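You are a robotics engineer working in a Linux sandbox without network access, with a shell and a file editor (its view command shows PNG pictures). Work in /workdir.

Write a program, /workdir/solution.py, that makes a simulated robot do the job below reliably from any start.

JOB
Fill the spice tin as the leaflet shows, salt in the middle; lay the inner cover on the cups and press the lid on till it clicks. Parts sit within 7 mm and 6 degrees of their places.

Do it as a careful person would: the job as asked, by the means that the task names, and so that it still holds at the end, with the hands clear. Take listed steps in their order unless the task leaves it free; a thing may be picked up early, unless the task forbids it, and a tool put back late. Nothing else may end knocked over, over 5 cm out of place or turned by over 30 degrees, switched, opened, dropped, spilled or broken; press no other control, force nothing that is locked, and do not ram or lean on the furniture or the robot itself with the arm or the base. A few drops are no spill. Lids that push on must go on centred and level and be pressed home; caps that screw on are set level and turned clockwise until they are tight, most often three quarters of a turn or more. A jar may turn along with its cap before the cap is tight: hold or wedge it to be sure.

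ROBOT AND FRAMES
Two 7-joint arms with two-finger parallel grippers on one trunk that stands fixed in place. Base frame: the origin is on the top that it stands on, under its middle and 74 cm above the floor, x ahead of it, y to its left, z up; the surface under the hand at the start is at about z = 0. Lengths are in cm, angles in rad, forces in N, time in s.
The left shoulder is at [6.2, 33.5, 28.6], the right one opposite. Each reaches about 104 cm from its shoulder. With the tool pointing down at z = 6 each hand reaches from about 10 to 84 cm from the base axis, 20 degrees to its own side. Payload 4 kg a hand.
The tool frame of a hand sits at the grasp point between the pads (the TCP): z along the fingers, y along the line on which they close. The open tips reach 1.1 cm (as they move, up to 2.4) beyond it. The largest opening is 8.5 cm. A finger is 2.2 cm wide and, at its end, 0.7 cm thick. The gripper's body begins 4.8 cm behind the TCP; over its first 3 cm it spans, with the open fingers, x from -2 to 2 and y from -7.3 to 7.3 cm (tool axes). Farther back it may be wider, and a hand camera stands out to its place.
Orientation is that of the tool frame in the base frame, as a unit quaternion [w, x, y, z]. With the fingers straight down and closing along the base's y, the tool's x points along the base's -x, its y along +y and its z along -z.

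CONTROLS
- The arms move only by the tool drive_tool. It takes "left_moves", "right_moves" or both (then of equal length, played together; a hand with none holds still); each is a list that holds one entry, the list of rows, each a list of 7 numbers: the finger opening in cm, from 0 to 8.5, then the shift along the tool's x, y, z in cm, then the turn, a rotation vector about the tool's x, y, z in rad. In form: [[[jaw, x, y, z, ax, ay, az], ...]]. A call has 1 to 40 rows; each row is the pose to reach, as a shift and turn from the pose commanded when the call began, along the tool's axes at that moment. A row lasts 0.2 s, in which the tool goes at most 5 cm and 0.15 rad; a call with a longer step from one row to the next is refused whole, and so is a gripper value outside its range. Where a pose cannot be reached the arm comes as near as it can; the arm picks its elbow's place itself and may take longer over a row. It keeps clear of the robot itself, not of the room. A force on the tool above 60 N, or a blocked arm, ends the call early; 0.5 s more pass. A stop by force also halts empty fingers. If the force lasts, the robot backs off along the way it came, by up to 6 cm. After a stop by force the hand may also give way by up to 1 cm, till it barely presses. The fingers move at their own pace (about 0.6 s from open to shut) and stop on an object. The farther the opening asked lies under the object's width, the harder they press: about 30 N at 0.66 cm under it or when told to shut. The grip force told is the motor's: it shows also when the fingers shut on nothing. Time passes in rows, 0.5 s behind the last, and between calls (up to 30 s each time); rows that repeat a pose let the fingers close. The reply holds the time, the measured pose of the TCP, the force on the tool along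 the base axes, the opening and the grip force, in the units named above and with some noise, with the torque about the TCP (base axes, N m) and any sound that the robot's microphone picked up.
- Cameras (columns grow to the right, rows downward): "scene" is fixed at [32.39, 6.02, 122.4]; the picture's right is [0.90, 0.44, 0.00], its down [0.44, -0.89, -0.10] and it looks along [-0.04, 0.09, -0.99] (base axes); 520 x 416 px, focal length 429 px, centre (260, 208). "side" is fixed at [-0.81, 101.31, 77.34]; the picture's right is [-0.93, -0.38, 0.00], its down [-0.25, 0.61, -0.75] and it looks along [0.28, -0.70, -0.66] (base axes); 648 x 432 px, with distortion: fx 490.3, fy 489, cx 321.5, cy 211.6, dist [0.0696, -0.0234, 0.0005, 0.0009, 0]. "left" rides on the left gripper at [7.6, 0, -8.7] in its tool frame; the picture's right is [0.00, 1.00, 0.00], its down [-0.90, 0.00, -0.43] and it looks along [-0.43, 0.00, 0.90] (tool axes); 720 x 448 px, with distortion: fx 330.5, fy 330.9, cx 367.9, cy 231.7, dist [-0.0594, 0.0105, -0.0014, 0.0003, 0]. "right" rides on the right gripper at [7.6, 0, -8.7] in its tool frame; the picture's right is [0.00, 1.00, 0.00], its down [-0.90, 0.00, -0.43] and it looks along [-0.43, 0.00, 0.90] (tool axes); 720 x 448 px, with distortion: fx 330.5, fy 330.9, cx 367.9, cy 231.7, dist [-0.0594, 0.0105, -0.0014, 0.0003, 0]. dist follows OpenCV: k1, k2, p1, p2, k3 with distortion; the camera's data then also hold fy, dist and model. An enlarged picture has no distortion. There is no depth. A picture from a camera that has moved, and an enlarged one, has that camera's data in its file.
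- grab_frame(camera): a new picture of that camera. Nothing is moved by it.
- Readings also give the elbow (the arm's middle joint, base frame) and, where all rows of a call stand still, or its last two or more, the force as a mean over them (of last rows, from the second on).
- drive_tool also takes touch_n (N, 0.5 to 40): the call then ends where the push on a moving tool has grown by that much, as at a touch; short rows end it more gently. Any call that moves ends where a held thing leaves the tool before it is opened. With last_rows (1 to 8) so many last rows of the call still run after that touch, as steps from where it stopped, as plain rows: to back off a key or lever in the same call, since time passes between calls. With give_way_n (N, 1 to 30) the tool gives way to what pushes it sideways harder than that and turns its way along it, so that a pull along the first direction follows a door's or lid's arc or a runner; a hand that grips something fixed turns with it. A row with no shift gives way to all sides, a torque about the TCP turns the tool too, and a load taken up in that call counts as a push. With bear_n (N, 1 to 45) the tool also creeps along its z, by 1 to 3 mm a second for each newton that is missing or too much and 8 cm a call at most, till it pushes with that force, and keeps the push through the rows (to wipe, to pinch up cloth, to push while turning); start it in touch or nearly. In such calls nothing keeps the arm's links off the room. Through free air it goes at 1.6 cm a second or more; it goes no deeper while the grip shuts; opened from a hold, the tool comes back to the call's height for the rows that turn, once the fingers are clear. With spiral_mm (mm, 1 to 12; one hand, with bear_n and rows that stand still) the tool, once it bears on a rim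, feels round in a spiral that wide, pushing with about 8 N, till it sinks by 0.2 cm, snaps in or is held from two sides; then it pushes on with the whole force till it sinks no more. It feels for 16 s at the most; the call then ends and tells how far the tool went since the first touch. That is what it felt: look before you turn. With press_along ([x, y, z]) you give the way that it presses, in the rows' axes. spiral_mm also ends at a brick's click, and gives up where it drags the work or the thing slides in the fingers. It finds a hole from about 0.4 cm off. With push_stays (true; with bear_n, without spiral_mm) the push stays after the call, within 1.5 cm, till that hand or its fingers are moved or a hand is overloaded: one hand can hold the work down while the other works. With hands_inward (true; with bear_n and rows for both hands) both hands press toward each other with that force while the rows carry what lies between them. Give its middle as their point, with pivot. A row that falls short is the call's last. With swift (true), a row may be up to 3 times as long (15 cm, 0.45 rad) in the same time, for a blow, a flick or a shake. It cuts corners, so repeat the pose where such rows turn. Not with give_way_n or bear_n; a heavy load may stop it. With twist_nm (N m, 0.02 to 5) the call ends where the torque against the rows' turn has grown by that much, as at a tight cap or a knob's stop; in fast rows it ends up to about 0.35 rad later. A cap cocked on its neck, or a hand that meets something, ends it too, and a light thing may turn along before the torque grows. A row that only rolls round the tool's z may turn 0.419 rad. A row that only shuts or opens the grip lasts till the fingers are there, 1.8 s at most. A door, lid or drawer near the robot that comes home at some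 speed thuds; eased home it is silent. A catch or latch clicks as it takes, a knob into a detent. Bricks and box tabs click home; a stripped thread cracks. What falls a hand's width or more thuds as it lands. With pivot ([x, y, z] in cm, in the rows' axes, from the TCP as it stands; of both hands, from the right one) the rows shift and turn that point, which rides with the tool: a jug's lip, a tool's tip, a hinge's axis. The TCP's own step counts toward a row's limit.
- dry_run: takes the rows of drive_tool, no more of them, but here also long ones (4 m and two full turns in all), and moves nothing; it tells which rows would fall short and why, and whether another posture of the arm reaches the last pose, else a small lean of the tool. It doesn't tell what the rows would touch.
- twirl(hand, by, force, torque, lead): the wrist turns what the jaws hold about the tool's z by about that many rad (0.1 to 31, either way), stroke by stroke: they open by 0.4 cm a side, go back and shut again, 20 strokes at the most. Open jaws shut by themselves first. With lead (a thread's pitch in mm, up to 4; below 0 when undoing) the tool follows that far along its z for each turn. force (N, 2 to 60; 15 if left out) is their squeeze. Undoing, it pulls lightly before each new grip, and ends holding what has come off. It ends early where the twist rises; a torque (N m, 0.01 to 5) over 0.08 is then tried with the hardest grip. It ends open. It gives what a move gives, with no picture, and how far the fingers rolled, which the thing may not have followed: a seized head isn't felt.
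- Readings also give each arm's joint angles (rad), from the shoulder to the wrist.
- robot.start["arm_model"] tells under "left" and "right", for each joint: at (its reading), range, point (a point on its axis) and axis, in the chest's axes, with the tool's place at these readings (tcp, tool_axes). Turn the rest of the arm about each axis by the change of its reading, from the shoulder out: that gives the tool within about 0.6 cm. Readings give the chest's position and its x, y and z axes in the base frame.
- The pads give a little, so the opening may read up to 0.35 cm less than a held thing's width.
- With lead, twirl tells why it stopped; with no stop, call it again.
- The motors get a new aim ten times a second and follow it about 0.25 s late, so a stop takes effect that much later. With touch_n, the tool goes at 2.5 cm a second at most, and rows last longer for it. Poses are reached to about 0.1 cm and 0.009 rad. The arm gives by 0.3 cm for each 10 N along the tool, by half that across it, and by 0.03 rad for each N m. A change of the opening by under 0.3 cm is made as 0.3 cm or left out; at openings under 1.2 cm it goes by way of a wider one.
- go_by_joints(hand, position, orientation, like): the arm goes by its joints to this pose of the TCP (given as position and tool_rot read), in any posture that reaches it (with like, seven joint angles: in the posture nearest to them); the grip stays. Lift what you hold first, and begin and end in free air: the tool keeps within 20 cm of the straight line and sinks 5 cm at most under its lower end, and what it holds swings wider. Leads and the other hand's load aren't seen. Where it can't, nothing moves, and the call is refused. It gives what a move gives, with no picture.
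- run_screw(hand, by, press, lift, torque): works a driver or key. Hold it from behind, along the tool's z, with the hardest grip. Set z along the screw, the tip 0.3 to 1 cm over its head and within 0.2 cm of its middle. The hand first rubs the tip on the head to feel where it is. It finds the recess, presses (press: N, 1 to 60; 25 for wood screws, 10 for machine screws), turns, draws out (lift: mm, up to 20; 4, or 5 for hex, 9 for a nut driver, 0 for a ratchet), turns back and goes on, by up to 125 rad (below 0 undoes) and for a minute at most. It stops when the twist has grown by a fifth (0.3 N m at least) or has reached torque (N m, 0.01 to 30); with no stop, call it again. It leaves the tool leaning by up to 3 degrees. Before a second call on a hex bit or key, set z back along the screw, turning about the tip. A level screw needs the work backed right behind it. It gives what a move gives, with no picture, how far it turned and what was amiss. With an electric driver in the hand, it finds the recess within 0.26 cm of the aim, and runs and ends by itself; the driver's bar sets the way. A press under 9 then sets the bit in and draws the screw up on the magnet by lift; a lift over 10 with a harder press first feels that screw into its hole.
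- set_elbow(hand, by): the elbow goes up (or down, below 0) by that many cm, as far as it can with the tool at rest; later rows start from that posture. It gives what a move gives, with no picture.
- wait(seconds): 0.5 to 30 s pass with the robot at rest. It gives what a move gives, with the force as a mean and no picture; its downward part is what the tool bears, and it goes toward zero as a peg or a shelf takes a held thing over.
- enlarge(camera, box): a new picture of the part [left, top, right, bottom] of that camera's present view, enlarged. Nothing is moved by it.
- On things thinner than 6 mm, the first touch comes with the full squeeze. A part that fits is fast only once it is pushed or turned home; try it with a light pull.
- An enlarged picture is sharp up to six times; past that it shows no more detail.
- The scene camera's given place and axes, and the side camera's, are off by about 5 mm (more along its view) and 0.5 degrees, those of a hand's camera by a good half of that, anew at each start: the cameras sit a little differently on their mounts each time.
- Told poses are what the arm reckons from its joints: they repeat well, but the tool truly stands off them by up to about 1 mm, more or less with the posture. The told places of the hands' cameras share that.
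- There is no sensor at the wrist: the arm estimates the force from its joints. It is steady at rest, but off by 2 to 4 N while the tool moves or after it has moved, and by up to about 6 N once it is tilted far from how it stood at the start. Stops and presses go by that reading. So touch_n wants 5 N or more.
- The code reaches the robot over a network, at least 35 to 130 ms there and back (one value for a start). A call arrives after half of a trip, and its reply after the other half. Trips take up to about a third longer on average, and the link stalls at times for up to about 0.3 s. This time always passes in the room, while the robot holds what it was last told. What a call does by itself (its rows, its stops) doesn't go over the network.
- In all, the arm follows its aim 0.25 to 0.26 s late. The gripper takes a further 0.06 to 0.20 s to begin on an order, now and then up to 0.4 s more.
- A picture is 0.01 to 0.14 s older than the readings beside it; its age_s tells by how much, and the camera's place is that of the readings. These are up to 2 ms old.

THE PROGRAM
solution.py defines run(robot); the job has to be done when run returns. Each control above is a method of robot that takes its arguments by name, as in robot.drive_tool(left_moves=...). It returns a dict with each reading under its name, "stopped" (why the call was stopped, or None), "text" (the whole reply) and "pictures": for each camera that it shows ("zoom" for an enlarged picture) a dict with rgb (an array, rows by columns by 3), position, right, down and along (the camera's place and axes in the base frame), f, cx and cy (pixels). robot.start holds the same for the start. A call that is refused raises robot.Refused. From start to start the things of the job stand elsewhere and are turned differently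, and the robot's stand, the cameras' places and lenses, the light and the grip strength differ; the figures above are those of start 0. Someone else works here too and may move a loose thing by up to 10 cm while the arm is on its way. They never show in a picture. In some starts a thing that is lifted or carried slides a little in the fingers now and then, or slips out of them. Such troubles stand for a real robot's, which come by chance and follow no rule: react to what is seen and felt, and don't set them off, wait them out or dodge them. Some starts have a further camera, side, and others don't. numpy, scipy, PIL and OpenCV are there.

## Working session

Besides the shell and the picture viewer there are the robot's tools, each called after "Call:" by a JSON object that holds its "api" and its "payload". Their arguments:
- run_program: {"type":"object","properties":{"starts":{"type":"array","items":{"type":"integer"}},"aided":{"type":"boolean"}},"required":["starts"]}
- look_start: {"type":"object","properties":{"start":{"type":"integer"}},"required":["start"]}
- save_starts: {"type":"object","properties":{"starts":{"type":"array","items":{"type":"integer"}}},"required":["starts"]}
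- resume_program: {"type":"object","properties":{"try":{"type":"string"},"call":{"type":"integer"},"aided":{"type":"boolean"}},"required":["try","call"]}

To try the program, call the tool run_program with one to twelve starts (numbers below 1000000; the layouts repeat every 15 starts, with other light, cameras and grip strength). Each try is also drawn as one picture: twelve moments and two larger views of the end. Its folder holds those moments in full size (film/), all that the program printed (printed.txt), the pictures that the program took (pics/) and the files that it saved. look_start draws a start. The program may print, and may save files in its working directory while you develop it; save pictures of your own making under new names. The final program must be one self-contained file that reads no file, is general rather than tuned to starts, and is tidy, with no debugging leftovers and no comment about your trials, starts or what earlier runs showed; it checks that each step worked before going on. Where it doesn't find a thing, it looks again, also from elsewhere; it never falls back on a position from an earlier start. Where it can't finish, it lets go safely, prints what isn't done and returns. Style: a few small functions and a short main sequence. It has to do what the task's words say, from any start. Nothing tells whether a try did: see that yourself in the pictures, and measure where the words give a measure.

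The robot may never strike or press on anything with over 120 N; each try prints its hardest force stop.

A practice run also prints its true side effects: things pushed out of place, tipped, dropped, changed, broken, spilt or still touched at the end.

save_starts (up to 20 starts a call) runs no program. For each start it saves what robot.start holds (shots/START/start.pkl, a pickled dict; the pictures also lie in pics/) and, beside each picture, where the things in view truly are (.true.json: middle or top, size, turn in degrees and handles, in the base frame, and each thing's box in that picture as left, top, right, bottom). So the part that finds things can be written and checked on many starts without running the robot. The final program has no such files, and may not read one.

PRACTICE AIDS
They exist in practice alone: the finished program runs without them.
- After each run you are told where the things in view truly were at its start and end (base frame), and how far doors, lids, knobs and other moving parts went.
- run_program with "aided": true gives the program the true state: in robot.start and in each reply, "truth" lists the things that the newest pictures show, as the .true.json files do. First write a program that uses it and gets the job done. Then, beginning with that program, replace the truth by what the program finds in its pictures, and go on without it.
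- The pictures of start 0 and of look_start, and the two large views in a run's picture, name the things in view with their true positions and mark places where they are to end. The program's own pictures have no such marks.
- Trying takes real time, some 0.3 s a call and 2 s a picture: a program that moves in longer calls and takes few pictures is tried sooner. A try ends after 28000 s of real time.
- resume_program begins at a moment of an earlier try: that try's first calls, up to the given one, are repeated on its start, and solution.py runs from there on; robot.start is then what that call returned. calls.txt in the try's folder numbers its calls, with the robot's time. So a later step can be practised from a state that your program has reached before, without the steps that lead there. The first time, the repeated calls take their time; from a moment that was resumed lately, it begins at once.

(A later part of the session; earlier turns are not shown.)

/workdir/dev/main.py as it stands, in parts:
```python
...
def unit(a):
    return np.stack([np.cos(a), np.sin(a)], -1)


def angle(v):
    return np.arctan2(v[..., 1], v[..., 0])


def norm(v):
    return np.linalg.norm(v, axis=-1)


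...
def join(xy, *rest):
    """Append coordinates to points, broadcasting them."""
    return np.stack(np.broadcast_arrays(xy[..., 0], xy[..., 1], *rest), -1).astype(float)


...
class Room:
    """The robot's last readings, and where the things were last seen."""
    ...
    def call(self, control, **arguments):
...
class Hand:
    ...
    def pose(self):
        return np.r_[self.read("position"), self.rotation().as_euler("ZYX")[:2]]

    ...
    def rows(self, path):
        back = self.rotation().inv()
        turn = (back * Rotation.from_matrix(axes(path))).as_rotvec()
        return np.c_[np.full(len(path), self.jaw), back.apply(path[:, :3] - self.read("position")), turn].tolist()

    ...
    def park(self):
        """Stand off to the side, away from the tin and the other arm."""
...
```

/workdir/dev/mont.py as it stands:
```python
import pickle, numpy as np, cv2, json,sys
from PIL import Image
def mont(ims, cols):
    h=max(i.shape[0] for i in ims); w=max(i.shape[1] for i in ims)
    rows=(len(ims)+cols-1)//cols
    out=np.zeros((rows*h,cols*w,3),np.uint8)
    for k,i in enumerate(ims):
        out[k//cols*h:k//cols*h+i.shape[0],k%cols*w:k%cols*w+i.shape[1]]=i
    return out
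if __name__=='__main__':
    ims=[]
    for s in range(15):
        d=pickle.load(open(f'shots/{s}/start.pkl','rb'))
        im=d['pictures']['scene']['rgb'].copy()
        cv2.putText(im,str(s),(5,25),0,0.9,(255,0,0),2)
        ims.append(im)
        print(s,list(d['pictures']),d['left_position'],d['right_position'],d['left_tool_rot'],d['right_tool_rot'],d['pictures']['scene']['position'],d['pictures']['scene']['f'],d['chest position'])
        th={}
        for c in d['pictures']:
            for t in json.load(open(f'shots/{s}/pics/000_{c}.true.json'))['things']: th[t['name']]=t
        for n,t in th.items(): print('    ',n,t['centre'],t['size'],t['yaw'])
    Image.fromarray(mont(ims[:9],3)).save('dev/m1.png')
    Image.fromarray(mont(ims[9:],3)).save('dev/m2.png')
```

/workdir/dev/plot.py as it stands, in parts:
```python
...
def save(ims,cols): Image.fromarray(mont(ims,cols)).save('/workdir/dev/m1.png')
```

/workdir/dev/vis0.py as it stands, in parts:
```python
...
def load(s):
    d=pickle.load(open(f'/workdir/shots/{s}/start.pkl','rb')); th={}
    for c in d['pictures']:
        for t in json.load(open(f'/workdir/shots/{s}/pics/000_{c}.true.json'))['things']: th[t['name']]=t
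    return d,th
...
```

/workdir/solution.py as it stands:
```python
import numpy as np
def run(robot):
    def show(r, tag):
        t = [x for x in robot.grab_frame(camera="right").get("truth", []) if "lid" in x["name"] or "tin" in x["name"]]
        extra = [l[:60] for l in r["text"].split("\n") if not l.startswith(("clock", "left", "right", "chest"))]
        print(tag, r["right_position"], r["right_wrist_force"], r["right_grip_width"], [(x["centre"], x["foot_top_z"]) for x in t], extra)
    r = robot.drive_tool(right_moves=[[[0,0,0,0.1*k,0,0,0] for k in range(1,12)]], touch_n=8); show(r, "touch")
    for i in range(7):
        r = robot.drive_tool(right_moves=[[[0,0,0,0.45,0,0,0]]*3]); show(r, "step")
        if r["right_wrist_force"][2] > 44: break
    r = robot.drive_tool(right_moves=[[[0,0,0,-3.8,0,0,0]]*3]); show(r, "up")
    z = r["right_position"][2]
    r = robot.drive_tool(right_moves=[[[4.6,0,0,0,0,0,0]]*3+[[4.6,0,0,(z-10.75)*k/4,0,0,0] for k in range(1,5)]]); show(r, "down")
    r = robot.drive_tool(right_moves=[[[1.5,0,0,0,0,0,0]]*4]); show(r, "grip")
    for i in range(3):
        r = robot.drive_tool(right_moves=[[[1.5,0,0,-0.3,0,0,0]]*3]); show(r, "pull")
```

```bash
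cd /workdir/runs; sed -n 1,30p 012_start5/log.txt | cut -c1-200; python3 -c "
import pickle
P=pickle.load(open('012_start5/pics.pkl','rb'))
print({k:v['centre'][:2] for k,v in P[0]['truth'].items()})
"; cat ../dev/plot.py; cat ../dev/vis0.py
```

```text
  15.5 #2 park<survey right [-16.4  -16.23  19.94   2.5   -0.  ] w 8.51 F [ 0.4  1.5 -0.6] q [ 2.1  0.1 -0.4  2.2  0.1  0.9 -0.1] 
  20.7 #4 park<survey left [25.46 63.28 19.97  1.    0.  ] w 8.51 F [-0.2  1.   1.7] q [-0.5  0.3  0.6  2.  -0.2  1.   0.2] 
  20.7 #5 pic 0 scene survey
  28.4 #7 calibrate<calibrate right [ -0.67 -15.41  14.46   1.08   0.  ] w 8.51 F [ 0.6 -0.1 -1.7] q [ 1.8  0.  -0.1  2.5  0.   0.6 -0.9] 
  32.0 #8 calibrate<calibrate right [24.16 12.29 17.09  2.1  -0.  ] w 8.51 F [ 0.7  0.8 -0.4] q [ 1.2  0.5  0.   1.6 -0.   1.   0.9] 
  32.0 #9 pic 1 right calibrate<calibrate
  32.0    FIT calibrate<calibrate tin [23.58 12.74] dr -0.13 q 0.94 moved 0.15 err [-0.12  0.14]
  32.0    FIT calibrate<calibrate tin [23.58 12.74] dr -0.13 q 0.91 moved 0.00 err [-0.12  0.14]
  38.3 #11 calibrate<calibrate right [23.47 12.73 17.   -0.26 -0.  ] w 8.51 F [ 1.7  1.5 -2.9] q [ 1.6  0.6  0.6  1.6 -0.4  1.1 -1.1] 
  38.3 #12 pic 2 right calibrate<calibrate
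  38.3    FIT calibrate<calibrate tin [23.79 12.62] dr -0.09 q 0.89 moved 0.17 err [0.09 0.02]
  38.3    FIT calibrate<calibrate tin [23.79 12.62] dr -0.09 q 0.89 moved 0.00 err [0.09 0.02]
  38.3 CAL right [-0.04  0.03 -0.23]
  45.1 #14 park<calibrate<calibrate right [ -1.35 -14.67  14.56   0.61  -0.  ] w 8.51 F [ 1.3  1.9 -0.5] q [ 2.4  0.   0.5  2.5 -0.   0.6 -1.3] 
  49.5 #15 park<calibrate<calibrate right [-22.79 -11.51  20.2    2.5   -0.  ] w 8.51 F [ 0.7  0.2 -0.5] q [ 2.6  0.2  0.1  1.9 -0.   0.9  0. ] 
  54.1 #17 calibrate<calibrate left [23.86 12.58 16.9   0.79 -0.  ] w 8.51 F [-0.4  1.6  0.9] q [ 0.7  0.1 -0.2  2.2  0.   0.8 -1.7] 
  54.1 #18 pic 3 left calibrate<calibrate
  54.1    FIT calibrate<calibrate tin [23.82 12.39] dr 0.04 q 0.98 moved 0.21 err [ 0.12 -0.21]
  54.1    FIT calibrate<calibrate tin [23.82 12.39] dr 0.04 q 0.98 moved 0.00 err [ 0.12 -0.21]
  54.1 DRY calibrate<calibrate left hand would fall short: row 25, 26 (row 25: the arm would meet the robot's body; short by 0.0 cm and 0.611 rad; another posture of the arm reaches the last pose)
  54.1 DRY calibrate<calibrate left hand would fall short: row 24, 25, 26 (row 24: the arm would meet the robot's body; short by 0.0 cm and 0.471 rad; another posture of the arm reaches the last pose)
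  59.6 #22 calibrate<calibrate left [23.93 12.51 16.98 -0.65 -0.  ] w 8.51 F [-1.1  0.   0.4] q [ 0.5  0.1 -0.4  2.2  0.1  0.8 -0.3] 
  63.4 #23 calibrate<calibrate left [23.81 12.43 17.   -2.09  0.  ] w 8.51 F [-0.8 -1.   0.7] q [ 0.4  0.2 -0.5  2.2  0.1  0.8  1.1] 
  63.4 #24 pic 4 left calibrate<calibrate
  63.4    FIT calibrate<calibrate tin [23.77 12.87] dr 0.06 q 0.87 moved 0.03 err [0.07 0.27]
  63.4    FIT calibrate<calibrate tin [23.76 12.87] dr 0.06 q 0.89 moved 0.00 err [0.06 0.27]
  63.4 CAL left [ 0.13 -0.17  0.1 ]
  69.7 #26 pick_up left [ 9.85  5.6  14.52  0.26 -0.  ] w 7.51 F [1.9 1.  1.1] q [ 1.2  0.2 -0.3  2.3  0.1  0.7 -1.8] 
  69.7 #27 pic 5 left pick_up
  69.7    FIT pick_up coriander [9.65 5.77] dr 0.01 q 0.89 moved 0.12 err [0.05 0.07]
{'tin': [23.7, 12.6], 'salt': [18.2, 35.0], 'turmeric': [2.3, 15.8], 'chilli': [36.0, 21.0], 'coriander': [9.6, 5.7], 'mustard': [41.1, 27.8], 'fennel': [27.6, 29.2], 'cumin': [-7.1, 9.3], 'cover': [52.2, 41.8], 'lid': [-5.4, -19.2]}
import numpy as np,cv2
from mont import mont
from PIL import Image
COL=dict(r=(255,0,0),g=(0,160,0),c=(0,190,220),o=(255,160,0),k=(0,0,0),b=(0,0,255),m=(200,0,200),y=(170,170,0))
def scatter(x,y,c,xr,yr,title,W=440,step=.2):
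    im=np.full((W,W,3),255,np.uint8); X=lambda v:int((v-xr[0])/(xr[1]-xr[0])*W); Y=lambda v:int(W-(v-yr[0])/(yr[1]-yr[0])*W)
    for v in np.arange(-5,5,step):
        cv2.line(im,(X(v),0),(X(v),W),(220,220,220)); cv2.line(im,(0,Y(v)),(W,Y(v)),(220,220,220))
        cv2.putText(im,f'{v:.1f}',(X(v),W-3),0,.35,(0,0,0)); cv2.putText(im,f'{v:.1f}',(0,Y(v)),0,.35,(0,0,0))
    for a,b,k in zip(x,y,c):
        if np.isfinite(a+b): cv2.circle(im,(X(a),Y(b)),2,COL[k],-1)
    cv2.putText(im,title,(30,14),0,.5,(0,0,0)); cv2.rectangle(im,(0,0),(W-1,W-1),(0,0,0)); return im
def save(ims,cols): Image.fromarray(mont(ims,cols)).save('/workdir/dev/m1.png')
import pickle, numpy as np, cv2, json
from PIL import Image
from mont import mont
def project(pic,P):
    d=np.asarray(P,float)-pic['position']
    z=d@pic['along']; zz=np.maximum(z,1e-3); x=d@pic['right']/zz; y=d@pic['down']/zz
    k1,k2,p1,p2,k3=pic.get('dist',np.zeros(5))
    r2=np.minimum(x*x+y*y,4); g=1+r2*(k1+r2*(k2+r2*k3))
    u=pic['f']*(x*g+2*p1*x*y+p2*(r2+2*x*x))+pic['cx']
    v=pic.get('fy',pic['f'])*(y*g+p1*(r2+2*y*y)+2*p2*x*y)+pic['cy']
    return np.stack([u,v],-1)
def sample(pic,P):
    uv=project(pic,P).astype(np.float32)
    return cv2.remap(pic['rgb'],uv[...,0],uv[...,1],cv2.INTER_LINEAR)
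def load(s):
    d=pickle.load(open(f'/workdir/shots/{s}/start.pkl','rb')); th={}
    for c in d['pictures']:
        for t in json.load(open(f'/workdir/shots/{s}/pics/000_{c}.true.json'))['things']: th[t['name']]=t
    return d,th
if __name__=='__main__':
    ims=[];tabs=[]
    for s in range(15):
        d,th=load(s); L=th['leaflet']; a=np.radians(L['yaw']); ex=np.array([np.cos(a),np.sin(a),0]); ey=np.array([-np.sin(a),np.cos(a),0])
        up=ey*19.3+[0,0,26.5]; n=np.linalg.norm(up); up/=n
        u,v=np.meshgrid(np.arange(-22,22,.1),np.arange(17.5,-17.5,-.1))
        P=np.array(L['centre'])+u[...,None]*ex+v[...,None]*up
        ims.append(sample(d['pictures']['scene' if s not in (0,5,6,11,14,1,12) else 'side'],P))
        X,Y=np.meshgrid(np.arange(110,-40,-.4),np.arange(110,-70,-.4),indexing='ij')
        P=np.stack([X,Y,0*X],-1); angs=[]
        for c in d['pictures']:
            im=sample(d['pictures'][c],P).astype(np.float32)
            valid=cv2.erode((im.sum(-1)>0).astype(np.uint8),np.ones((9,9)))
            b=cv2.GaussianBlur(np.log(im[...,2]+10)-np.log(im[...,0]+10),(0,0),2)
            gx,gy=np.gradient(b); m=np.hypot(gx,gy)*valid; ang=np.degrees(np.arctan2(gy,gx))%90
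            h,_=np.histogram(ang,180,(0,90),weights=m**2); 
            from scipy.ndimage import gaussian_filter1d
            h=gaussian_filter1d(h,1.5,mode='wrap'); angs.append((np.argmax(h)*.5+.25+45)%90-45)
        print(s,'tin',th['spice tin']['yaw']+90,'leaflet',L['yaw']+90,'table',angs)
    Image.fromarray(mont(ims,4)).save('/workdir/dev/m1.png')
```

View /workdir/runs/012_start5/film.png

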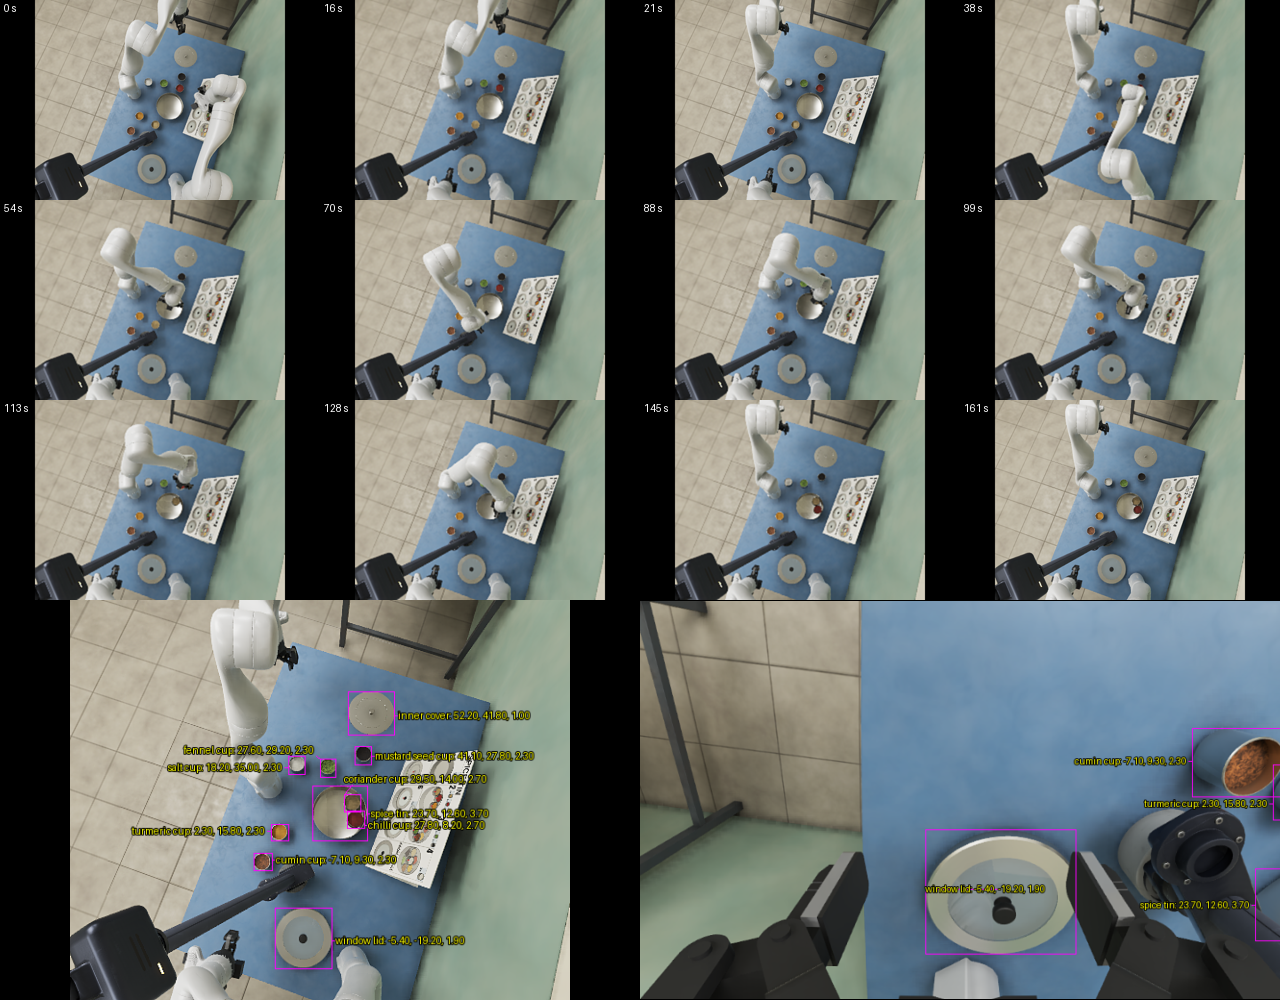

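```bash
cd /workdir; nproc; free -g | head -2; cat dev/main.py > solution.py; cat >> solution.py <<'EOF'

import pickle, re
def run(robot):
    room = Room(robot)
    for h in room.hands: h.park()
    out = []
    for h in room.hands:
        s = 1 if h.side == "left" else -1
        for az in np.array([0.6, 0, -0.5, -0.9, -1.2, -1.5, -1.9, -2.3]) * s:
            for o in (21, 24, 27, 31, 36, 42):
                for z in (5.3, 15):
                    if h.side == "right" and (z < 10 or o in (21, 36)): continue
                    start = h.pose(); a0 = angle(start[:2] - h.shoulder[:2])
                    lead = np.linspace(a0, az, 5)[1:]
                    pre = join(h.shoulder[:2] + 25 * unit(lead), 20, lead, 0)
                    tw = np.r_[0, np.linspace(0.3, 2.7, 9), 1.3, 0, -np.linspace(0.3, 2.7, 9)]
                    poses = join(h.shoulder[:2] + o * unit(np.array(az)), z, az + tw, 0)
                    t = room.call("dry_run", **{h.side + "_moves": [h.rows(np.vstack([pre, poses]))]})["text"]
                    out.append((h.side, az, o, z, poses, t))
    pickle.dump(out, open("map.pkl", "wb"))
    print(robot.start["arm_model"]["left"])
EOF
```

```text
2
               total        used        free      shared  buff/cache   available
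Mem:               3           0           3           0           0           3
```

Call:
{"api": "run_program", "payload": {"starts": [0], "aided": true}}

```text
start 0: the program ran to its end; ended at 28 s after 133 calls; force stops 0; side effects: none; picture: runs/015_start0/film.png
truly, at the start (base frame, cm): spice tin middle [27.7, 20.7, 3.7], turned -94.0 degrees; salt cup middle [18.2, 43.4, 2.3], turned -93.0 degrees; turmeric cup middle [22.4, 4.3, 2.3], turned -98.0 degrees; chilli cup middle [32.8, 36.4, 2.3], turned -85.0 degrees; coriander cup middle [36.1, 3.3, 2.3], turned -89.0 degrees; mustard seed cup middle [41.1, 41.5, 2.3], turned -110.0 degrees; fennel cup middle [23.8, 35.3, 2.3], turned -83.0 degrees; cumin cup middle [17.5, -4.3, 2.3], turned -95.0 degrees; inner cover middle [33.6, 62.0, 1.0], turned -77.0 degrees; window lid middle [34.3, -23.3, 1.9], turned -109.0 degrees; leaflet middle [60.8, 31.1, 13.3], turned -93.0 degrees
truly, at the end (base frame, cm): spice tin middle [27.7, 20.7, 3.7], turned -94.0 degrees; salt cup middle [18.2, 43.4, 2.3], turned -93.0 degrees; turmeric cup middle [22.4, 4.3, 2.3], turned -98.0 degrees; chilli cup middle [32.8, 36.4, 2.3], turned -85.0 degrees; coriander cup middle [36.1, 3.3, 2.3], turned -89.0 degrees; mustard seed cup middle [41.1, 41.5, 2.3], turned -110.0 degrees; fennel cup middle [23.8, 35.3, 2.3], turned -83.0 degrees; cumin cup middle [17.5, -4.3, 2.3], turned -95.0 degrees; inner cover middle [33.6, 62.0, 1.0], turned -77.0 degrees; window lid middle [34.3, -23.3, 1.9], turned -109.0 degrees
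{'at': [0.31782, 0.20193, 0.86848, 1.55177, -0.15516, 1.45944, -2.58623], 'range': [[-3.05433, 3.05433], [-2.19911, 2.19911], [-3.05433, 3.05433], [0.03491, 2.53073], [-3.05433, 3.05433], [-2.04204, 2.04204], [-3.05433, 3.05433]], 'point': [[6.0, 33.0, -12.83], [6.17, 33.51, 0.0], [10.38, 32.8, 20.61], [14.71, 30.94, 41.13], [32.61, 41.36, 38.72], [41.55, 46.92, 37.54], [41.57, 46.9, 20.8]], 'axis': [[0.0, 0.0, -1.0], [0.3125, 0.9499, 0.0], [0.1905, -0.0627, 0.9797], [-0.5085, 0.8473, 0.1531], [0.8432, 0.526, -0.1109], [-0.5294, 0.8484, -0.0005], [0.0005, -0.0002, -1.0]], 'slides': [False, False, False, False, False, False, False], 'tcp': [41.57, 46.9, 6.59], 'tool_axes': [[-1.0, -0.0025, -0.0005], [-0.0025, 1.0, -0.0002], [0.0005, -0.0002, -1.0]]}
```

```bash
cd /workdir/dev; cat > mapv.py <<'EOF'
import pickle,re,sys,numpy as np
from main import *
M=pickle.load(open(sys.argv[1],'rb'))
for side,az,o,z,poses,t in M:
    m=re.search(r'short: row ([\d, ]+)',t); bad={int(x)-5 for x in m.group(1).split(',')} if m else set()
    order=list(range(20,11,-1))+[0]+list(range(1,10))
    s=''.join('X' if k in bad else '.' for k in order)
    why=re.search(r'\(row (\d+): ([^;]*)',t)
    print(side[0],f'az {az:5.2f} out {o} z {z:4} xy {poses[0,0]:5.1f} {poses[0,1]:5.1f} r {norm(poses[0,:2]):4.1f}',s[:9],s[9],s[10:], (why.group(1),why.group(2)[:32]) if why else '')
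EOF
python3 mapv.py ../runs/015_start0/map.pkl
```

```text
r az -0.60 out 24 z   15 xy  25.8 -46.5 r 53.2 ......... . ......... 
r az -0.60 out 27 z   15 xy  28.3 -48.2 r 55.9 ......... . ......... 
r az -0.60 out 31 z   15 xy  31.6 -50.5 r 59.6 ......... . ......... 
r az -0.60 out 42 z   15 xy  40.7 -56.7 r 69.8 ......... . ......... 
r az -0.00 out 24 z   15 xy  30.0 -33.0 r 44.6 ......... . ......... 
r az -0.00 out 27 z   15 xy  33.0 -33.0 r 46.7 ......... . ......... 
r az -0.00 out 31 z   15 xy  37.0 -33.0 r 49.6 ......... . ......... 
r az -0.00 out 42 z   15 xy  48.0 -33.0 r 58.2 ......... . ......... 
r az  0.50 out 24 z   15 xy  27.1 -21.5 r 34.6 ......... . ......... 
r az  0.50 out 27 z   15 xy  29.7 -20.0 r 35.8 ......... . ......... 
r az  0.50 out 31 z   15 xy  33.2 -18.1 r 37.8 ......... . ......... 
r az  0.50 out 42 z   15 xy  42.9 -12.9 r 44.7 ......... . ......... 
r az  0.90 out 24 z   15 xy  20.9 -14.2 r 25.3 ......... . ......... 
r az  0.90 out 27 z   15 xy  22.8 -11.8 r 25.7 ......... . ......... 
r az  0.90 out 31 z   15 xy  25.3  -8.7 r 26.7 ......... . ......... 
r az  0.90 out 42 z   15 xy  32.1  -0.1 r 32.1 ......... . ......... 
r az  1.20 out 24 z   15 xy  14.7 -10.6 r 18.1 ......... . ......... 
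r az  1.20 out 27 z   15 xy  15.8  -7.8 r 17.6 ......... . ......... 
r az  1.20 out 31 z   15 xy  17.2  -4.1 r 17.7 ......... . ......X.. ('12', "the arm would meet the robot's b")
r az  1.20 out 42 z   15 xy  21.2   6.2 r 22.1 ......... . ......XX. ('12', "the arm would meet the robot's b")
r az  1.50 out 24 z   15 xy   7.7  -9.1 r 11.9 ......... . ......... 
r az  1.50 out 27 z   15 xy   7.9  -6.1 r 10.0 ......... . ......... 
r az  1.50 out 31 z   15 xy   8.2  -2.1 r  8.4 ......... . .....XX.. ('11', "the arm would meet the robot's b")
r az  1.50 out 42 z   15 xy   9.0   8.9 r 12.6 ......... . .....XXX. ('11', "the arm would meet the robot's b")
r az  1.90 out 24 z   15 xy  -1.8 -10.3 r 10.4 ........X X XXXXX.... ('4', "the arm would meet the robot's b")
r az  1.90 out 27 z   15 xy  -2.7  -7.4 r  7.9 XXXXXXXXX X XXXXXXXXX ('4', "the arm would meet the robot's b")
r az  1.90 out 31 z   15 xy  -4.0  -3.7 r  5.4 XXXXXXXXX X XXXXXXXXX ('4', "the arm would meet the robot's b")
r az  1.90 out 42 z   15 xy  -7.6   6.8 r 10.2 XXXXXXXXX X XXXXXXXXX ('4', "the arm would meet the robot's b")
r az  2.30 out 24 z   15 xy -10.0 -15.1 r 18.1 ......... X XXXXXXXXX ('4', "the arm would meet the robot's b")
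r az  2.30 out 27 z   15 xy -12.0 -12.9 r 17.6 ......... X XXXXXXXXX ('4', "the arm would meet the robot's b")
r az  2.30 out 31 z   15 xy -14.7  -9.9 r 17.7 XXXXXXXXX X XXXXXXXXX ('4', "the arm would meet the robot's b")
r az  2.30 out 42 z   15 xy -22.0  -1.7 r 22.0 XXXXXXXXX X XXXXXXXXX ('4', "the arm would meet the robot's b")
l az  0.60 out 21 z  5.3 xy  23.3  44.9 r 50.6 XXXXXXXXX X XXXXXXXXX ('5', 'joint 4 at its end (1 is at the ')
l az  0.60 out 21 z   15 xy  23.3  44.9 r 50.6 ......... . ......... 
l az  0.60 out 24 z  5.3 xy  25.8  46.6 r 53.2 ......... . ......... 
l az  0.60 out 24 z   15 xy  25.8  46.6 r 53.2 ......... . ......... 
l az  0.60 out 27 z  5.3 xy  28.3  48.3 r 55.9 ......... . ......... 
l az  0.60 out 27 z   15 xy  28.3  48.3 r 55.9 ......... . ......... 
l az  0.60 out 31 z  5.3 xy  31.6  50.5 r 59.6 ......... . ......... 
l az  0.60 out 31 z   15 xy  31.6  50.5 r 59.6 ......... . ......... 
l az  0.60 out 36 z  5.3 xy  35.7  53.3 r 64.2 ......... . ......... 
l az  0.60 out 36 z   15 xy  35.7  53.3 r 64.2 ......... . ......... 
l az  0.60 out 42 z  5.3 xy  40.7  56.7 r 69.8 ......... . ......... 
l az  0.60 out 42 z   15 xy  40.7  56.7 r 69.8 ......... . ......... 
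l az  0.00 out 21 z  5.3 xy  27.0  33.0 r 42.6 XXXXXXXXX X XXXXXXXXX ('5', 'joint 4 at its end (1 is at the ')
l az  0.00 out 21 z   15 xy  27.0  33.0 r 42.6 ......... . ......... 
l az  0.00 out 24 z  5.3 xy  30.0  33.0 r 44.6 ......... . ......... 
l az  0.00 out 24 z   15 xy  30.0  33.0 r 44.6 ......... . ......... 
l az  0.00 out 27 z  5.3 xy  33.0  33.0 r 46.7 ......... . ......... 
l az  0.00 out 27 z   15 xy  33.0  33.0 r 46.7 ......... . ......... 
l az  0.00 out 31 z  5.3 xy  37.0  33.0 r 49.6 ......... . ......... 
l az  0.00 out 31 z   15 xy  37.0  33.0 r 49.6 ......... . ......... 
l az  0.00 out 36 z  5.3 xy  42.0  33.0 r 53.4 ......... . ......... 
l az  0.00 out 36 z   15 xy  42.0  33.0 r 53.4 ......... . ......... 
l az  0.00 out 42 z  5.3 xy  48.0  33.0 r 58.3 ..XX..... . ......... ('22', 'joint 6, 7 at its end (1 is at t')
l az  0.00 out 42 z   15 xy  48.0  33.0 r 58.3 ...X..... . ......... ('22', 'joint 6, 7 at its end (1 is at t')
l az -0.50 out 21 z  5.3 xy  24.4  22.9 r 33.5 XXXXXXXXX X XXXXXXXXX ('5', 'joint 4 at its end (1 is at the ')
l az -0.50 out 21 z   15 xy  24.4  22.9 r 33.5 ......... . ......... 
l az -0.50 out 24 z  5.3 xy  27.1  21.5 r 34.6 ......... . ......... 
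l az -0.50 out 24 z   15 xy  27.1  21.5 r 34.6 ......... . ......... 
l az -0.50 out 27 z  5.3 xy  29.7  20.1 r 35.8 ......... . ......... 
l az -0.50 out 27 z   15 xy  29.7  20.1 r 35.8 ......... . ......... 
l az -0.50 out 31 z  5.3 xy  33.2  18.1 r 37.8 ....X.... . ......... ('21', 'joint 6, 7 at its end (1 is at t')
l az -0.50 out 31 z   15 xy  33.2  18.1 r 37.8 ....X.... . ......... ('21', 'joint 6, 7 at its end (1 is at t')
l az -0.50 out 36 z  5.3 xy  37.6  15.8 r 40.8 ...XX.... . ......... ('21', 'joint 6, 7 at its end (1 is at t')
l az -0.50 out 36 z   15 xy  37.6  15.8 r 40.8 ...XX.... . ......... ('21', 'joint 6, 7 at its end (1 is at t')
l az -0.50 out 42 z  5.3 xy  42.9  12.9 r 44.8 ..XXX.... . ......... ('21', 'joint 6, 7 at its end (1 is at t')
l az -0.50 out 42 z   15 xy  42.9  12.9 r 44.8 ..XXX.... . ......... ('21', 'joint 6, 7 at its end (1 is at t')
l az -0.90 out 21 z  5.3 xy  19.1  16.6 r 25.2 XXXXXXXXX X XXXXXXXXX ('5', 'joint 4 at its end (1 is at the ')
l az -0.90 out 21 z   15 xy  19.1  16.6 r 25.2 ..XXXXX.. . ......... ('19', "the arm would meet the robot's b")
l az -0.90 out 24 z  5.3 xy  20.9  14.2 r 25.3 ....XXX.. . ......... ('19', "the arm would meet the robot's b")
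l az -0.90 out 24 z   15 xy  20.9  14.2 r 25.3 ..XXXXX.. . ......... ('19', "the arm would meet the robot's b")
l az -0.90 out 27 z  5.3 xy  22.8  11.9 r 25.7 ....XXX.. . ......... ('19', "the arm would meet the robot's b")
l az -0.90 out 27 z   15 xy  22.8  11.9 r 25.7 ....XXX.. . ......... ('19', 'joint 6, 7 at its end (1 is at t')
l az -0.90 out 31 z  5.3 xy  25.3   8.7 r 26.7 ...XXXX.. . ......... ('19', "the arm would meet the robot's b")
l az -0.90 out 31 z   15 xy  25.3   8.7 r 26.7 ....XXX.. . ......... ('19', 'joint 6, 7 at its end (1 is at t')
l az -0.90 out 36 z  5.3 xy  28.4   4.8 r 28.8 ...XXXX.. . ......... ('19', 'joint 6, 7 at its end (1 is at t')
l az -0.90 out 36 z   15 xy  28.4   4.8 r 28.8 ...XXXX.. . ......... ('19', 'joint 6, 7 at its end (1 is at t')
l az -0.90 out 42 z  5.3 xy  32.1   0.1 r 32.1 ..XXXXX.. . ......... ('19', 'joint 6, 7 at its end (1 is at t')
l az -0.90 out 42 z   15 xy  32.1   0.1 r 32.1 ..XXXXX.. . ......... ('19', 'joint 6, 7 at its end (1 is at t')
l az -1.20 out 21 z  5.3 xy  13.6  13.4 r 19.1 XXXXXXXXX X XXXXXXXXX ('5', 'joint 4 at its end (1 is at the ')
l az -1.20 out 21 z   15 xy  13.6  13.4 r 19.1 ...XXXXX. . ......... ('18', "the arm would meet the robot's b")
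l az -1.20 out 24 z  5.3 xy  14.7  10.6 r 18.1 ...XXXXX. . ......... ('18', "the arm would meet the robot's b")
l az -1.20 out 24 z   15 xy  14.7  10.6 r 18.1 ...XXXXX. . ......... ('18', "the arm would meet the robot's b")
l az -1.20 out 27 z  5.3 xy  15.8   7.8 r 17.6 ...XXXXX. . ......... ('18', "the arm would meet the robot's b")
l az -1.20 out 27 z   15 xy  15.8   7.8 r 17.6 ..XXXXXX. . ......... ('18', "the arm would meet the robot's b")
l az -1.20 out 31 z  5.3 xy  17.2   4.1 r 17.7 ..XXXXXX. . ......... ('18', "the arm would meet the robot's b")
l az -1.20 out 31 z   15 xy  17.2   4.1 r 17.7 ..XXXXXX. . ......... ('18', "the arm would meet the robot's b")
l az -1.20 out 36 z  5.3 xy  19.0  -0.5 r 19.1 ..XXXXXX. . ......... ('18', "the arm would meet the robot's b")
l az -1.20 out 36 z   15 xy  19.0  -0.5 r 19.1 .XXXXXXX. . ......... ('18', "the arm would meet the robot's b")
l az -1.20 out 42 z  5.3 xy  21.2  -6.1 r 22.1 .XXXXXXX. . ......... ('18', "the arm would meet the robot's b")
l az -1.20 out 42 z   15 xy  21.2  -6.1 r 22.1 .XXXXXXX. . ......... ('18', "the arm would meet the robot's b")
l az -1.50 out 21 z  5.3 xy   7.5  12.1 r 14.2 XXXXXXXXX X XXXXXXXXX ('5', 'joint 4 at its end (1 is at the ')
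l az -1.50 out 21 z   15 xy   7.5  12.1 r 14.2 ....XXXXX . ......... ('17', "the arm would meet the robot's b")
l az -1.50 out 24 z  5.3 xy   7.7   9.1 r 11.9 ...XXXXXX . ......... ('17', "the arm would meet the robot's b")
l az -1.50 out 24 z   15 xy   7.7   9.1 r 11.9 ....XXXXX . ......... ('17', "the arm would meet the robot's b")
l az -1.50 out 27 z  5.3 xy   7.9   6.1 r 10.0 XXXXXXX.X . XXXXXXXXX ('6', "the arm would meet the robot's b")
l az -1.50 out 27 z   15 xy   7.9   6.1 r 10.0 ...XXXXXX . ......... ('17', "the arm would meet the robot's b")
l az -1.50 out 31 z  5.3 xy   8.2   2.1 r  8.5 XXXXXX.XX X XXXXXXXXX ('5', "the arm would meet the robot's b")
l az -1.50 out 31 z   15 xy   8.2   2.1 r  8.5 ..XXXXXXX . ......... ('17', "the arm would meet the robot's b")
l az -1.50 out 36 z  5.3 xy   8.5  -2.9 r  9.0 XXXXXXXXX X XXXXXXXXX ('5', "the arm would meet the robot's b")
l az -1.50 out 36 z   15 xy   8.5  -2.9 r  9.0 ..XXXXXXX . ......... ('17', "the arm would meet the robot's b")
l az -1.50 out 42 z  5.3 xy   9.0  -8.9 r 12.6 .XXXXXXXX . ......... ('17', "the arm would meet the robot's b")
l az -1.50 out 42 z   15 xy   9.0  -8.9 r 12.6 .XXXXXXXX . ......... ('17', "the arm would meet the robot's b")
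l az -1.90 out 21 z  5.3 xy  -0.8  13.1 r 13.2 XXXXXXXXX X XXXXXXXXX ('4', 'joint 6, 7 at its end (1 is at t')
l az -1.90 out 21 z   15 xy  -0.8  13.1 r 13.2 .....XXXX X X........ ('4', 'joint 6, 7 at its end (1 is at t')
l az -1.90 out 24 z  5.3 xy  -1.8  10.3 r 10.4 ....XXXXX X XXXXXXXX. ('4', 'joint 6, 7 at its end (1 is at t')
l az -1.90 out 24 z   15 xy  -1.8  10.3 r 10.4 .....XXXX X X........ ('4', 'joint 6, 7 at its end (1 is at t')
l az -1.90 out 27 z  5.3 xy  -2.7   7.5 r  7.9 XXXXXXXXX X XXXXXXXXX ('4', 'joint 6, 7 at its end (1 is at t')
l az -1.90 out 27 z   15 xy  -2.7   7.5 r  7.9 XXXXXXXXX X XXXXXXXX. ('4', 'joint 6, 7 at its end (1 is at t')
l az -1.90 out 31 z  5.3 xy  -4.0   3.7 r  5.4 XXXXXXXXX X XXXXXXXXX ('4', 'joint 6, 7 at its end (1 is at t')
l az -1.90 out 31 z   15 xy  -4.0   3.7 r  5.4 XXXXXXXXX X XXXXXXXXX ('4', 'joint 6, 7 at its end (1 is at t')
l az -1.90 out 36 z  5.3 xy  -5.6  -1.1 r  5.7 XXXXXXXXX X XXXXXXXXX ('4', 'joint 6, 7 at its end (1 is at t')
l az -1.90 out 36 z   15 xy  -5.6  -1.1 r  5.7 XXXXXXXXX X XXXXXXXXX ('4', 'joint 6, 7 at its end (1 is at t')
l az -1.90 out 42 z  5.3 xy  -7.6  -6.7 r 10.1 XXXXXXXXX X XXXXXXXXX ('4', 'joint 6, 7 at its end (1 is at t')
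l az -1.90 out 42 z   15 xy  -7.6  -6.7 r 10.1 XXXXXXXXX X XXXXXXXXX ('4', 'joint 6, 7 at its end (1 is at t')
l az -2.30 out 21 z  5.3 xy  -8.0  17.4 r 19.1 XXXXXXXXX X XXXXXXXXX ('4', 'joint 6, 7 at its end (1 is at t')
l az -2.30 out 21 z   15 xy  -8.0  17.4 r 19.1 .....XXXX X XX....... ('4', 'joint 6, 7 at its end (1 is at t')
l az -2.30 out 24 z  5.3 xy -10.0  15.1 r 18.1 .....XXXX X XX....... ('4', 'joint 6, 7 at its end (1 is at t')
l az -2.30 out 24 z   15 xy -10.0  15.1 r 18.1 .....XXXX X XX....... ('4', 'joint 6, 7 at its end (1 is at t')
l az -2.30 out 27 z  5.3 xy -12.0  12.9 r 17.6 ....XXXXX X XX....... ('4', 'joint 6, 7 at its end (1 is at t')
l az -2.30 out 27 z   15 xy -12.0  12.9 r 17.6 ....XXXXX X XX....... ('4', 'joint 6, 7 at its end (1 is at t')
l az -2.30 out 31 z  5.3 xy -14.7   9.9 r 17.7 ....XXXXX X XX....... ('4', 'joint 6, 7 at its end (1 is at t')
l az -2.30 out 31 z   15 xy -14.7   9.9 r 17.7 ....XXXXX X XX....... ('4', 'joint 6, 7 at its end (1 is at t')
l az -2.30 out 36 z  5.3 xy -18.0   6.2 r 19.0 ...XXXXXX X XX....... ('4', 'joint 6, 7 at its end (1 is at t')
l az -2.30 out 36 z   15 xy -18.0   6.2 r 19.0 ...XXXXXX X XX....... ('4', 'joint 6, 7 at its end (1 is at t')
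l az -2.30 out 42 z  5.3 xy -22.0   1.7 r 22.0 ..XXXXXXX X XX....... ('4', 'joint 6, 7 at its end (1 is at t')
l az -2.30 out 42 z   15 xy -22.0   1.7 r 22.0 ..XXXXXXX X XX....... ('4', 'joint 6, 7 at its end (1 is at t')
```

```bash
cd /workdir/runs; sed -n 1,27p 012_start0/log.txt | cut -c1-200; grep -h "FIT" 012_start0/log.txt | grep -v "inspect.*\(cover\|lid\)" | wc -l; python3 -c "
import json
print(json.load(open('/workdir/shots/105/pics/000_scene.true.json'))['things'][0])"; ls /workdir/shots
```

```text
  11.3 #2 park<survey right [ 36.39 -14.8   27.29   1.57   0.  ] w 8.53 F [-1.2  0.5 -1.4] q [ 0.8  0.1  0.3  1.8 -0.   1.2  1.1] 
  15.2 #3 park<survey right [ 33.97 -32.98  19.96  -0.     0.  ] w 8.53 F [-0.5  0.8 -0.1] q [ 0.5  0.1  0.6  2.2 -0.1  0.9  0.1] 
  19.7 #5 park<survey left [12.1  68.45 19.94  1.4   0.  ] w 8.53 F [-0.5 -0.3 -0.9] q [-1.   0.3  0.6  2.  -0.2  1.   0.2] 
  19.7 #6 pic 0 scene survey
  25.6 #8 calibrate<calibrate right [31.52 -6.56 18.6   1.31  0.  ] w 8.53 F [-1.4 -1.7 -1.6] q [ 1.   0.3  0.2  1.9 -0.1  0.9  0.6] 
  29.0 #9 calibrate<calibrate right [28.5  20.43 16.95  2.62  0.  ] w 8.53 F [-0.7 -0.7 -1.5] q [ 1.1  0.8 -0.1  1.2  0.1  1.2  1.4] 
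  29.0 #10 pic 1 right calibrate<calibrate
  29.0    FIT calibrate<calibrate tin [27.5  20.84] dr -0.13 q 0.98 moved 0.16 err [-0.2   0.14]
  29.0    FIT calibrate<calibrate tin [27.5  20.84] dr -0.13 q 0.98 moved 0.00 err [-0.2   0.14]
  33.6 #12 calibrate<calibrate right [27.93 20.55 17.08  1.18 -0.  ] w 8.53 F [ 0.1 -0.3 -1. ] q [ 1.3  0.7  0.2  1.2 -0.2  1.2  0.1] 
  37.2 #13 calibrate<calibrate right [27.53 20.86 16.91 -0.27 -0.  ] w 8.53 F [-1.4 -0.9 -1.3] q [ 1.5  0.8  0.6  1.2 -0.4  1.3 -1.2] 
  37.2 #14 pic 2 right calibrate<calibrate
  37.2    FIT calibrate<calibrate tin [27.67 20.65] dr -0.10 q 0.91 moved 0.07 err [-0.03 -0.05]
  37.2    FIT calibrate<calibrate tin [27.68 20.65] dr -0.10 q 0.95 moved 0.00 err [-0.02 -0.05]
  37.2 CAL right [-0.03 -0.06 -0.23]
  42.5 #16 park<calibrate<calibrate right [ 34.26 -32.94  20.1    0.     0.  ] w 8.53 F [-0.4 -0.8 -1.5] q [ 0.7  0.1  0.8  2.2 -0.1  0.9  0.1] 
  47.3 #18 calibrate<calibrate left [27.67 20.66 16.8   1.05 -0.  ] w 8.53 F [ 0.4  1.3 -0.3] q [ 0.2  0.1 -0.3  2.3  0.   0.8 -1.6] 
  47.3 #19 pic 3 left calibrate<calibrate
  47.3    FIT calibrate<calibrate tin [27.85 20.77] dr -0.16 q 0.84 moved 0.08 err [0.15 0.07]
  47.3    FIT calibrate<calibrate tin [27.85 20.77] dr -0.16 q 0.85 moved 0.00 err [0.15 0.07]
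  52.2 #21 calibrate<calibrate left [27.76 20.73 16.91 -0.52  0.  ] w 8.53 F [ 0.  -0.4 -2. ] q [ 0.1  0.1 -0.4  2.3  0.1  0.8 -0.1] 
  56.1 #22 calibrate<calibrate left [27.9  20.78 16.98 -2.09 -0.  ] w 8.53 F [-1.4  0.5 -2.7] q [-0.   0.1 -0.6  2.3  0.1  0.8  1.5] 
  56.1 #23 pic 4 left calibrate<calibrate
  56.1    FIT calibrate<calibrate tin [27.58 20.72] dr -0.16 q 0.94 moved 0.15 err [-0.12  0.02]
  56.1    FIT calibrate<calibrate tin [27.58 20.72] dr -0.16 q 0.94 moved 0.00 err [-0.12  0.02]
  56.1 CAL left [ 0.04 -0.11 -0.32]
  60.7 #25 pick_up left [35.74  3.37 14.47 -0.79  0.01] w 7.53 F [-0.7  1.4 -1.5] q [ 0.6  0.5 -0.3  1.8  0.2  0.9 -0.2] 
124
{'name': 'spice tin', 'centre': [27.7, 20.7, 3.7], 'size': [18.3, 18.3, 7.4], 'yaw': -94.0, 'tilt': 0, 'foot_top_z': [0.0, 7.4], 'box': [175, 180, 261, 269]}
0
1
10
105
106
107
108
109
11
110
111
112
113
114
115
116
117
118
119
12
125
13
14
140
155
170
185
2
3
4
5
6
7
8
9
```

```bash
cd /workdir/dev; cat mont.py; cat > pv.py <<'EOF'
import sys,pickle,cv2,numpy as np
from mont import mont
from PIL import Image
def load(run):
    P=pickle.load(open(f'/workdir/runs/{run}/pics.pkl','rb'))
    for p in P:
        p['pic']['rgb']=cv2.imdecode(p['pic']['rgb'],1)[...,::-1].copy()
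        if p['cam'] in p['shift']: p['pic']['position']=np.array(p['pic']['position'])+p['shift'][p['cam']]
    return P
if __name__=='__main__':
    P=load(sys.argv[1]); sc=float(sys.argv[2]); cols=int(sys.argv[3]); ims=[]
    for k in map(int,sys.argv[4:]):
        i=cv2.resize(P[k]['pic']['rgb'],(int(720*sc),int(448*sc)),interpolation=cv2.INTER_AREA); cv2.putText(i,f"{k} {P[k]['label']}",(4,16),0,0.55,(255,0,0),2); ims.append(i)
    Image.fromarray(mont(ims,cols)).save('/workdir/dev/m1.png')
EOF
python3 pv.py 012_start0 1 2 90 91 92 75
```

```text
import pickle, numpy as np, cv2, json,sys
from PIL import Image
def mont(ims, cols):
    h=max(i.shape[0] for i in ims); w=max(i.shape[1] for i in ims)
    rows=(len(ims)+cols-1)//cols
    out=np.zeros((rows*h,cols*w,3),np.uint8)
    for k,i in enumerate(ims):
        out[k//cols*h:k//cols*h+i.shape[0],k%cols*w:k%cols*w+i.shape[1]]=i
    return out
if __name__=='__main__':
    ims=[]
    for s in range(15):
        d=pickle.load(open(f'shots/{s}/start.pkl','rb'))
        im=d['pictures']['scene']['rgb'].copy()
        cv2.putText(im,str(s),(5,25),0,0.9,(255,0,0),2)
        ims.append(im)
        print(s,list(d['pictures']),d['left_position'],d['right_position'],d['left_tool_rot'],d['right_tool_rot'],d['pictures']['scene']['position'],d['pictures']['scene']['f'],d['chest position'])
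        th={}
        for c in d['pictures']:
            for t in json.load(open(f'shots/{s}/pics/000_{c}.true.json'))['things']: th[t['name']]=t
        for n,t in th.items(): print('    ',n,t['centre'],t['size'],t['yaw'])
    Image.fromarray(mont(ims[:9],3)).save('dev/m1.png')
    Image.fromarray(mont(ims[9:],3)).save('dev/m2.png')
```

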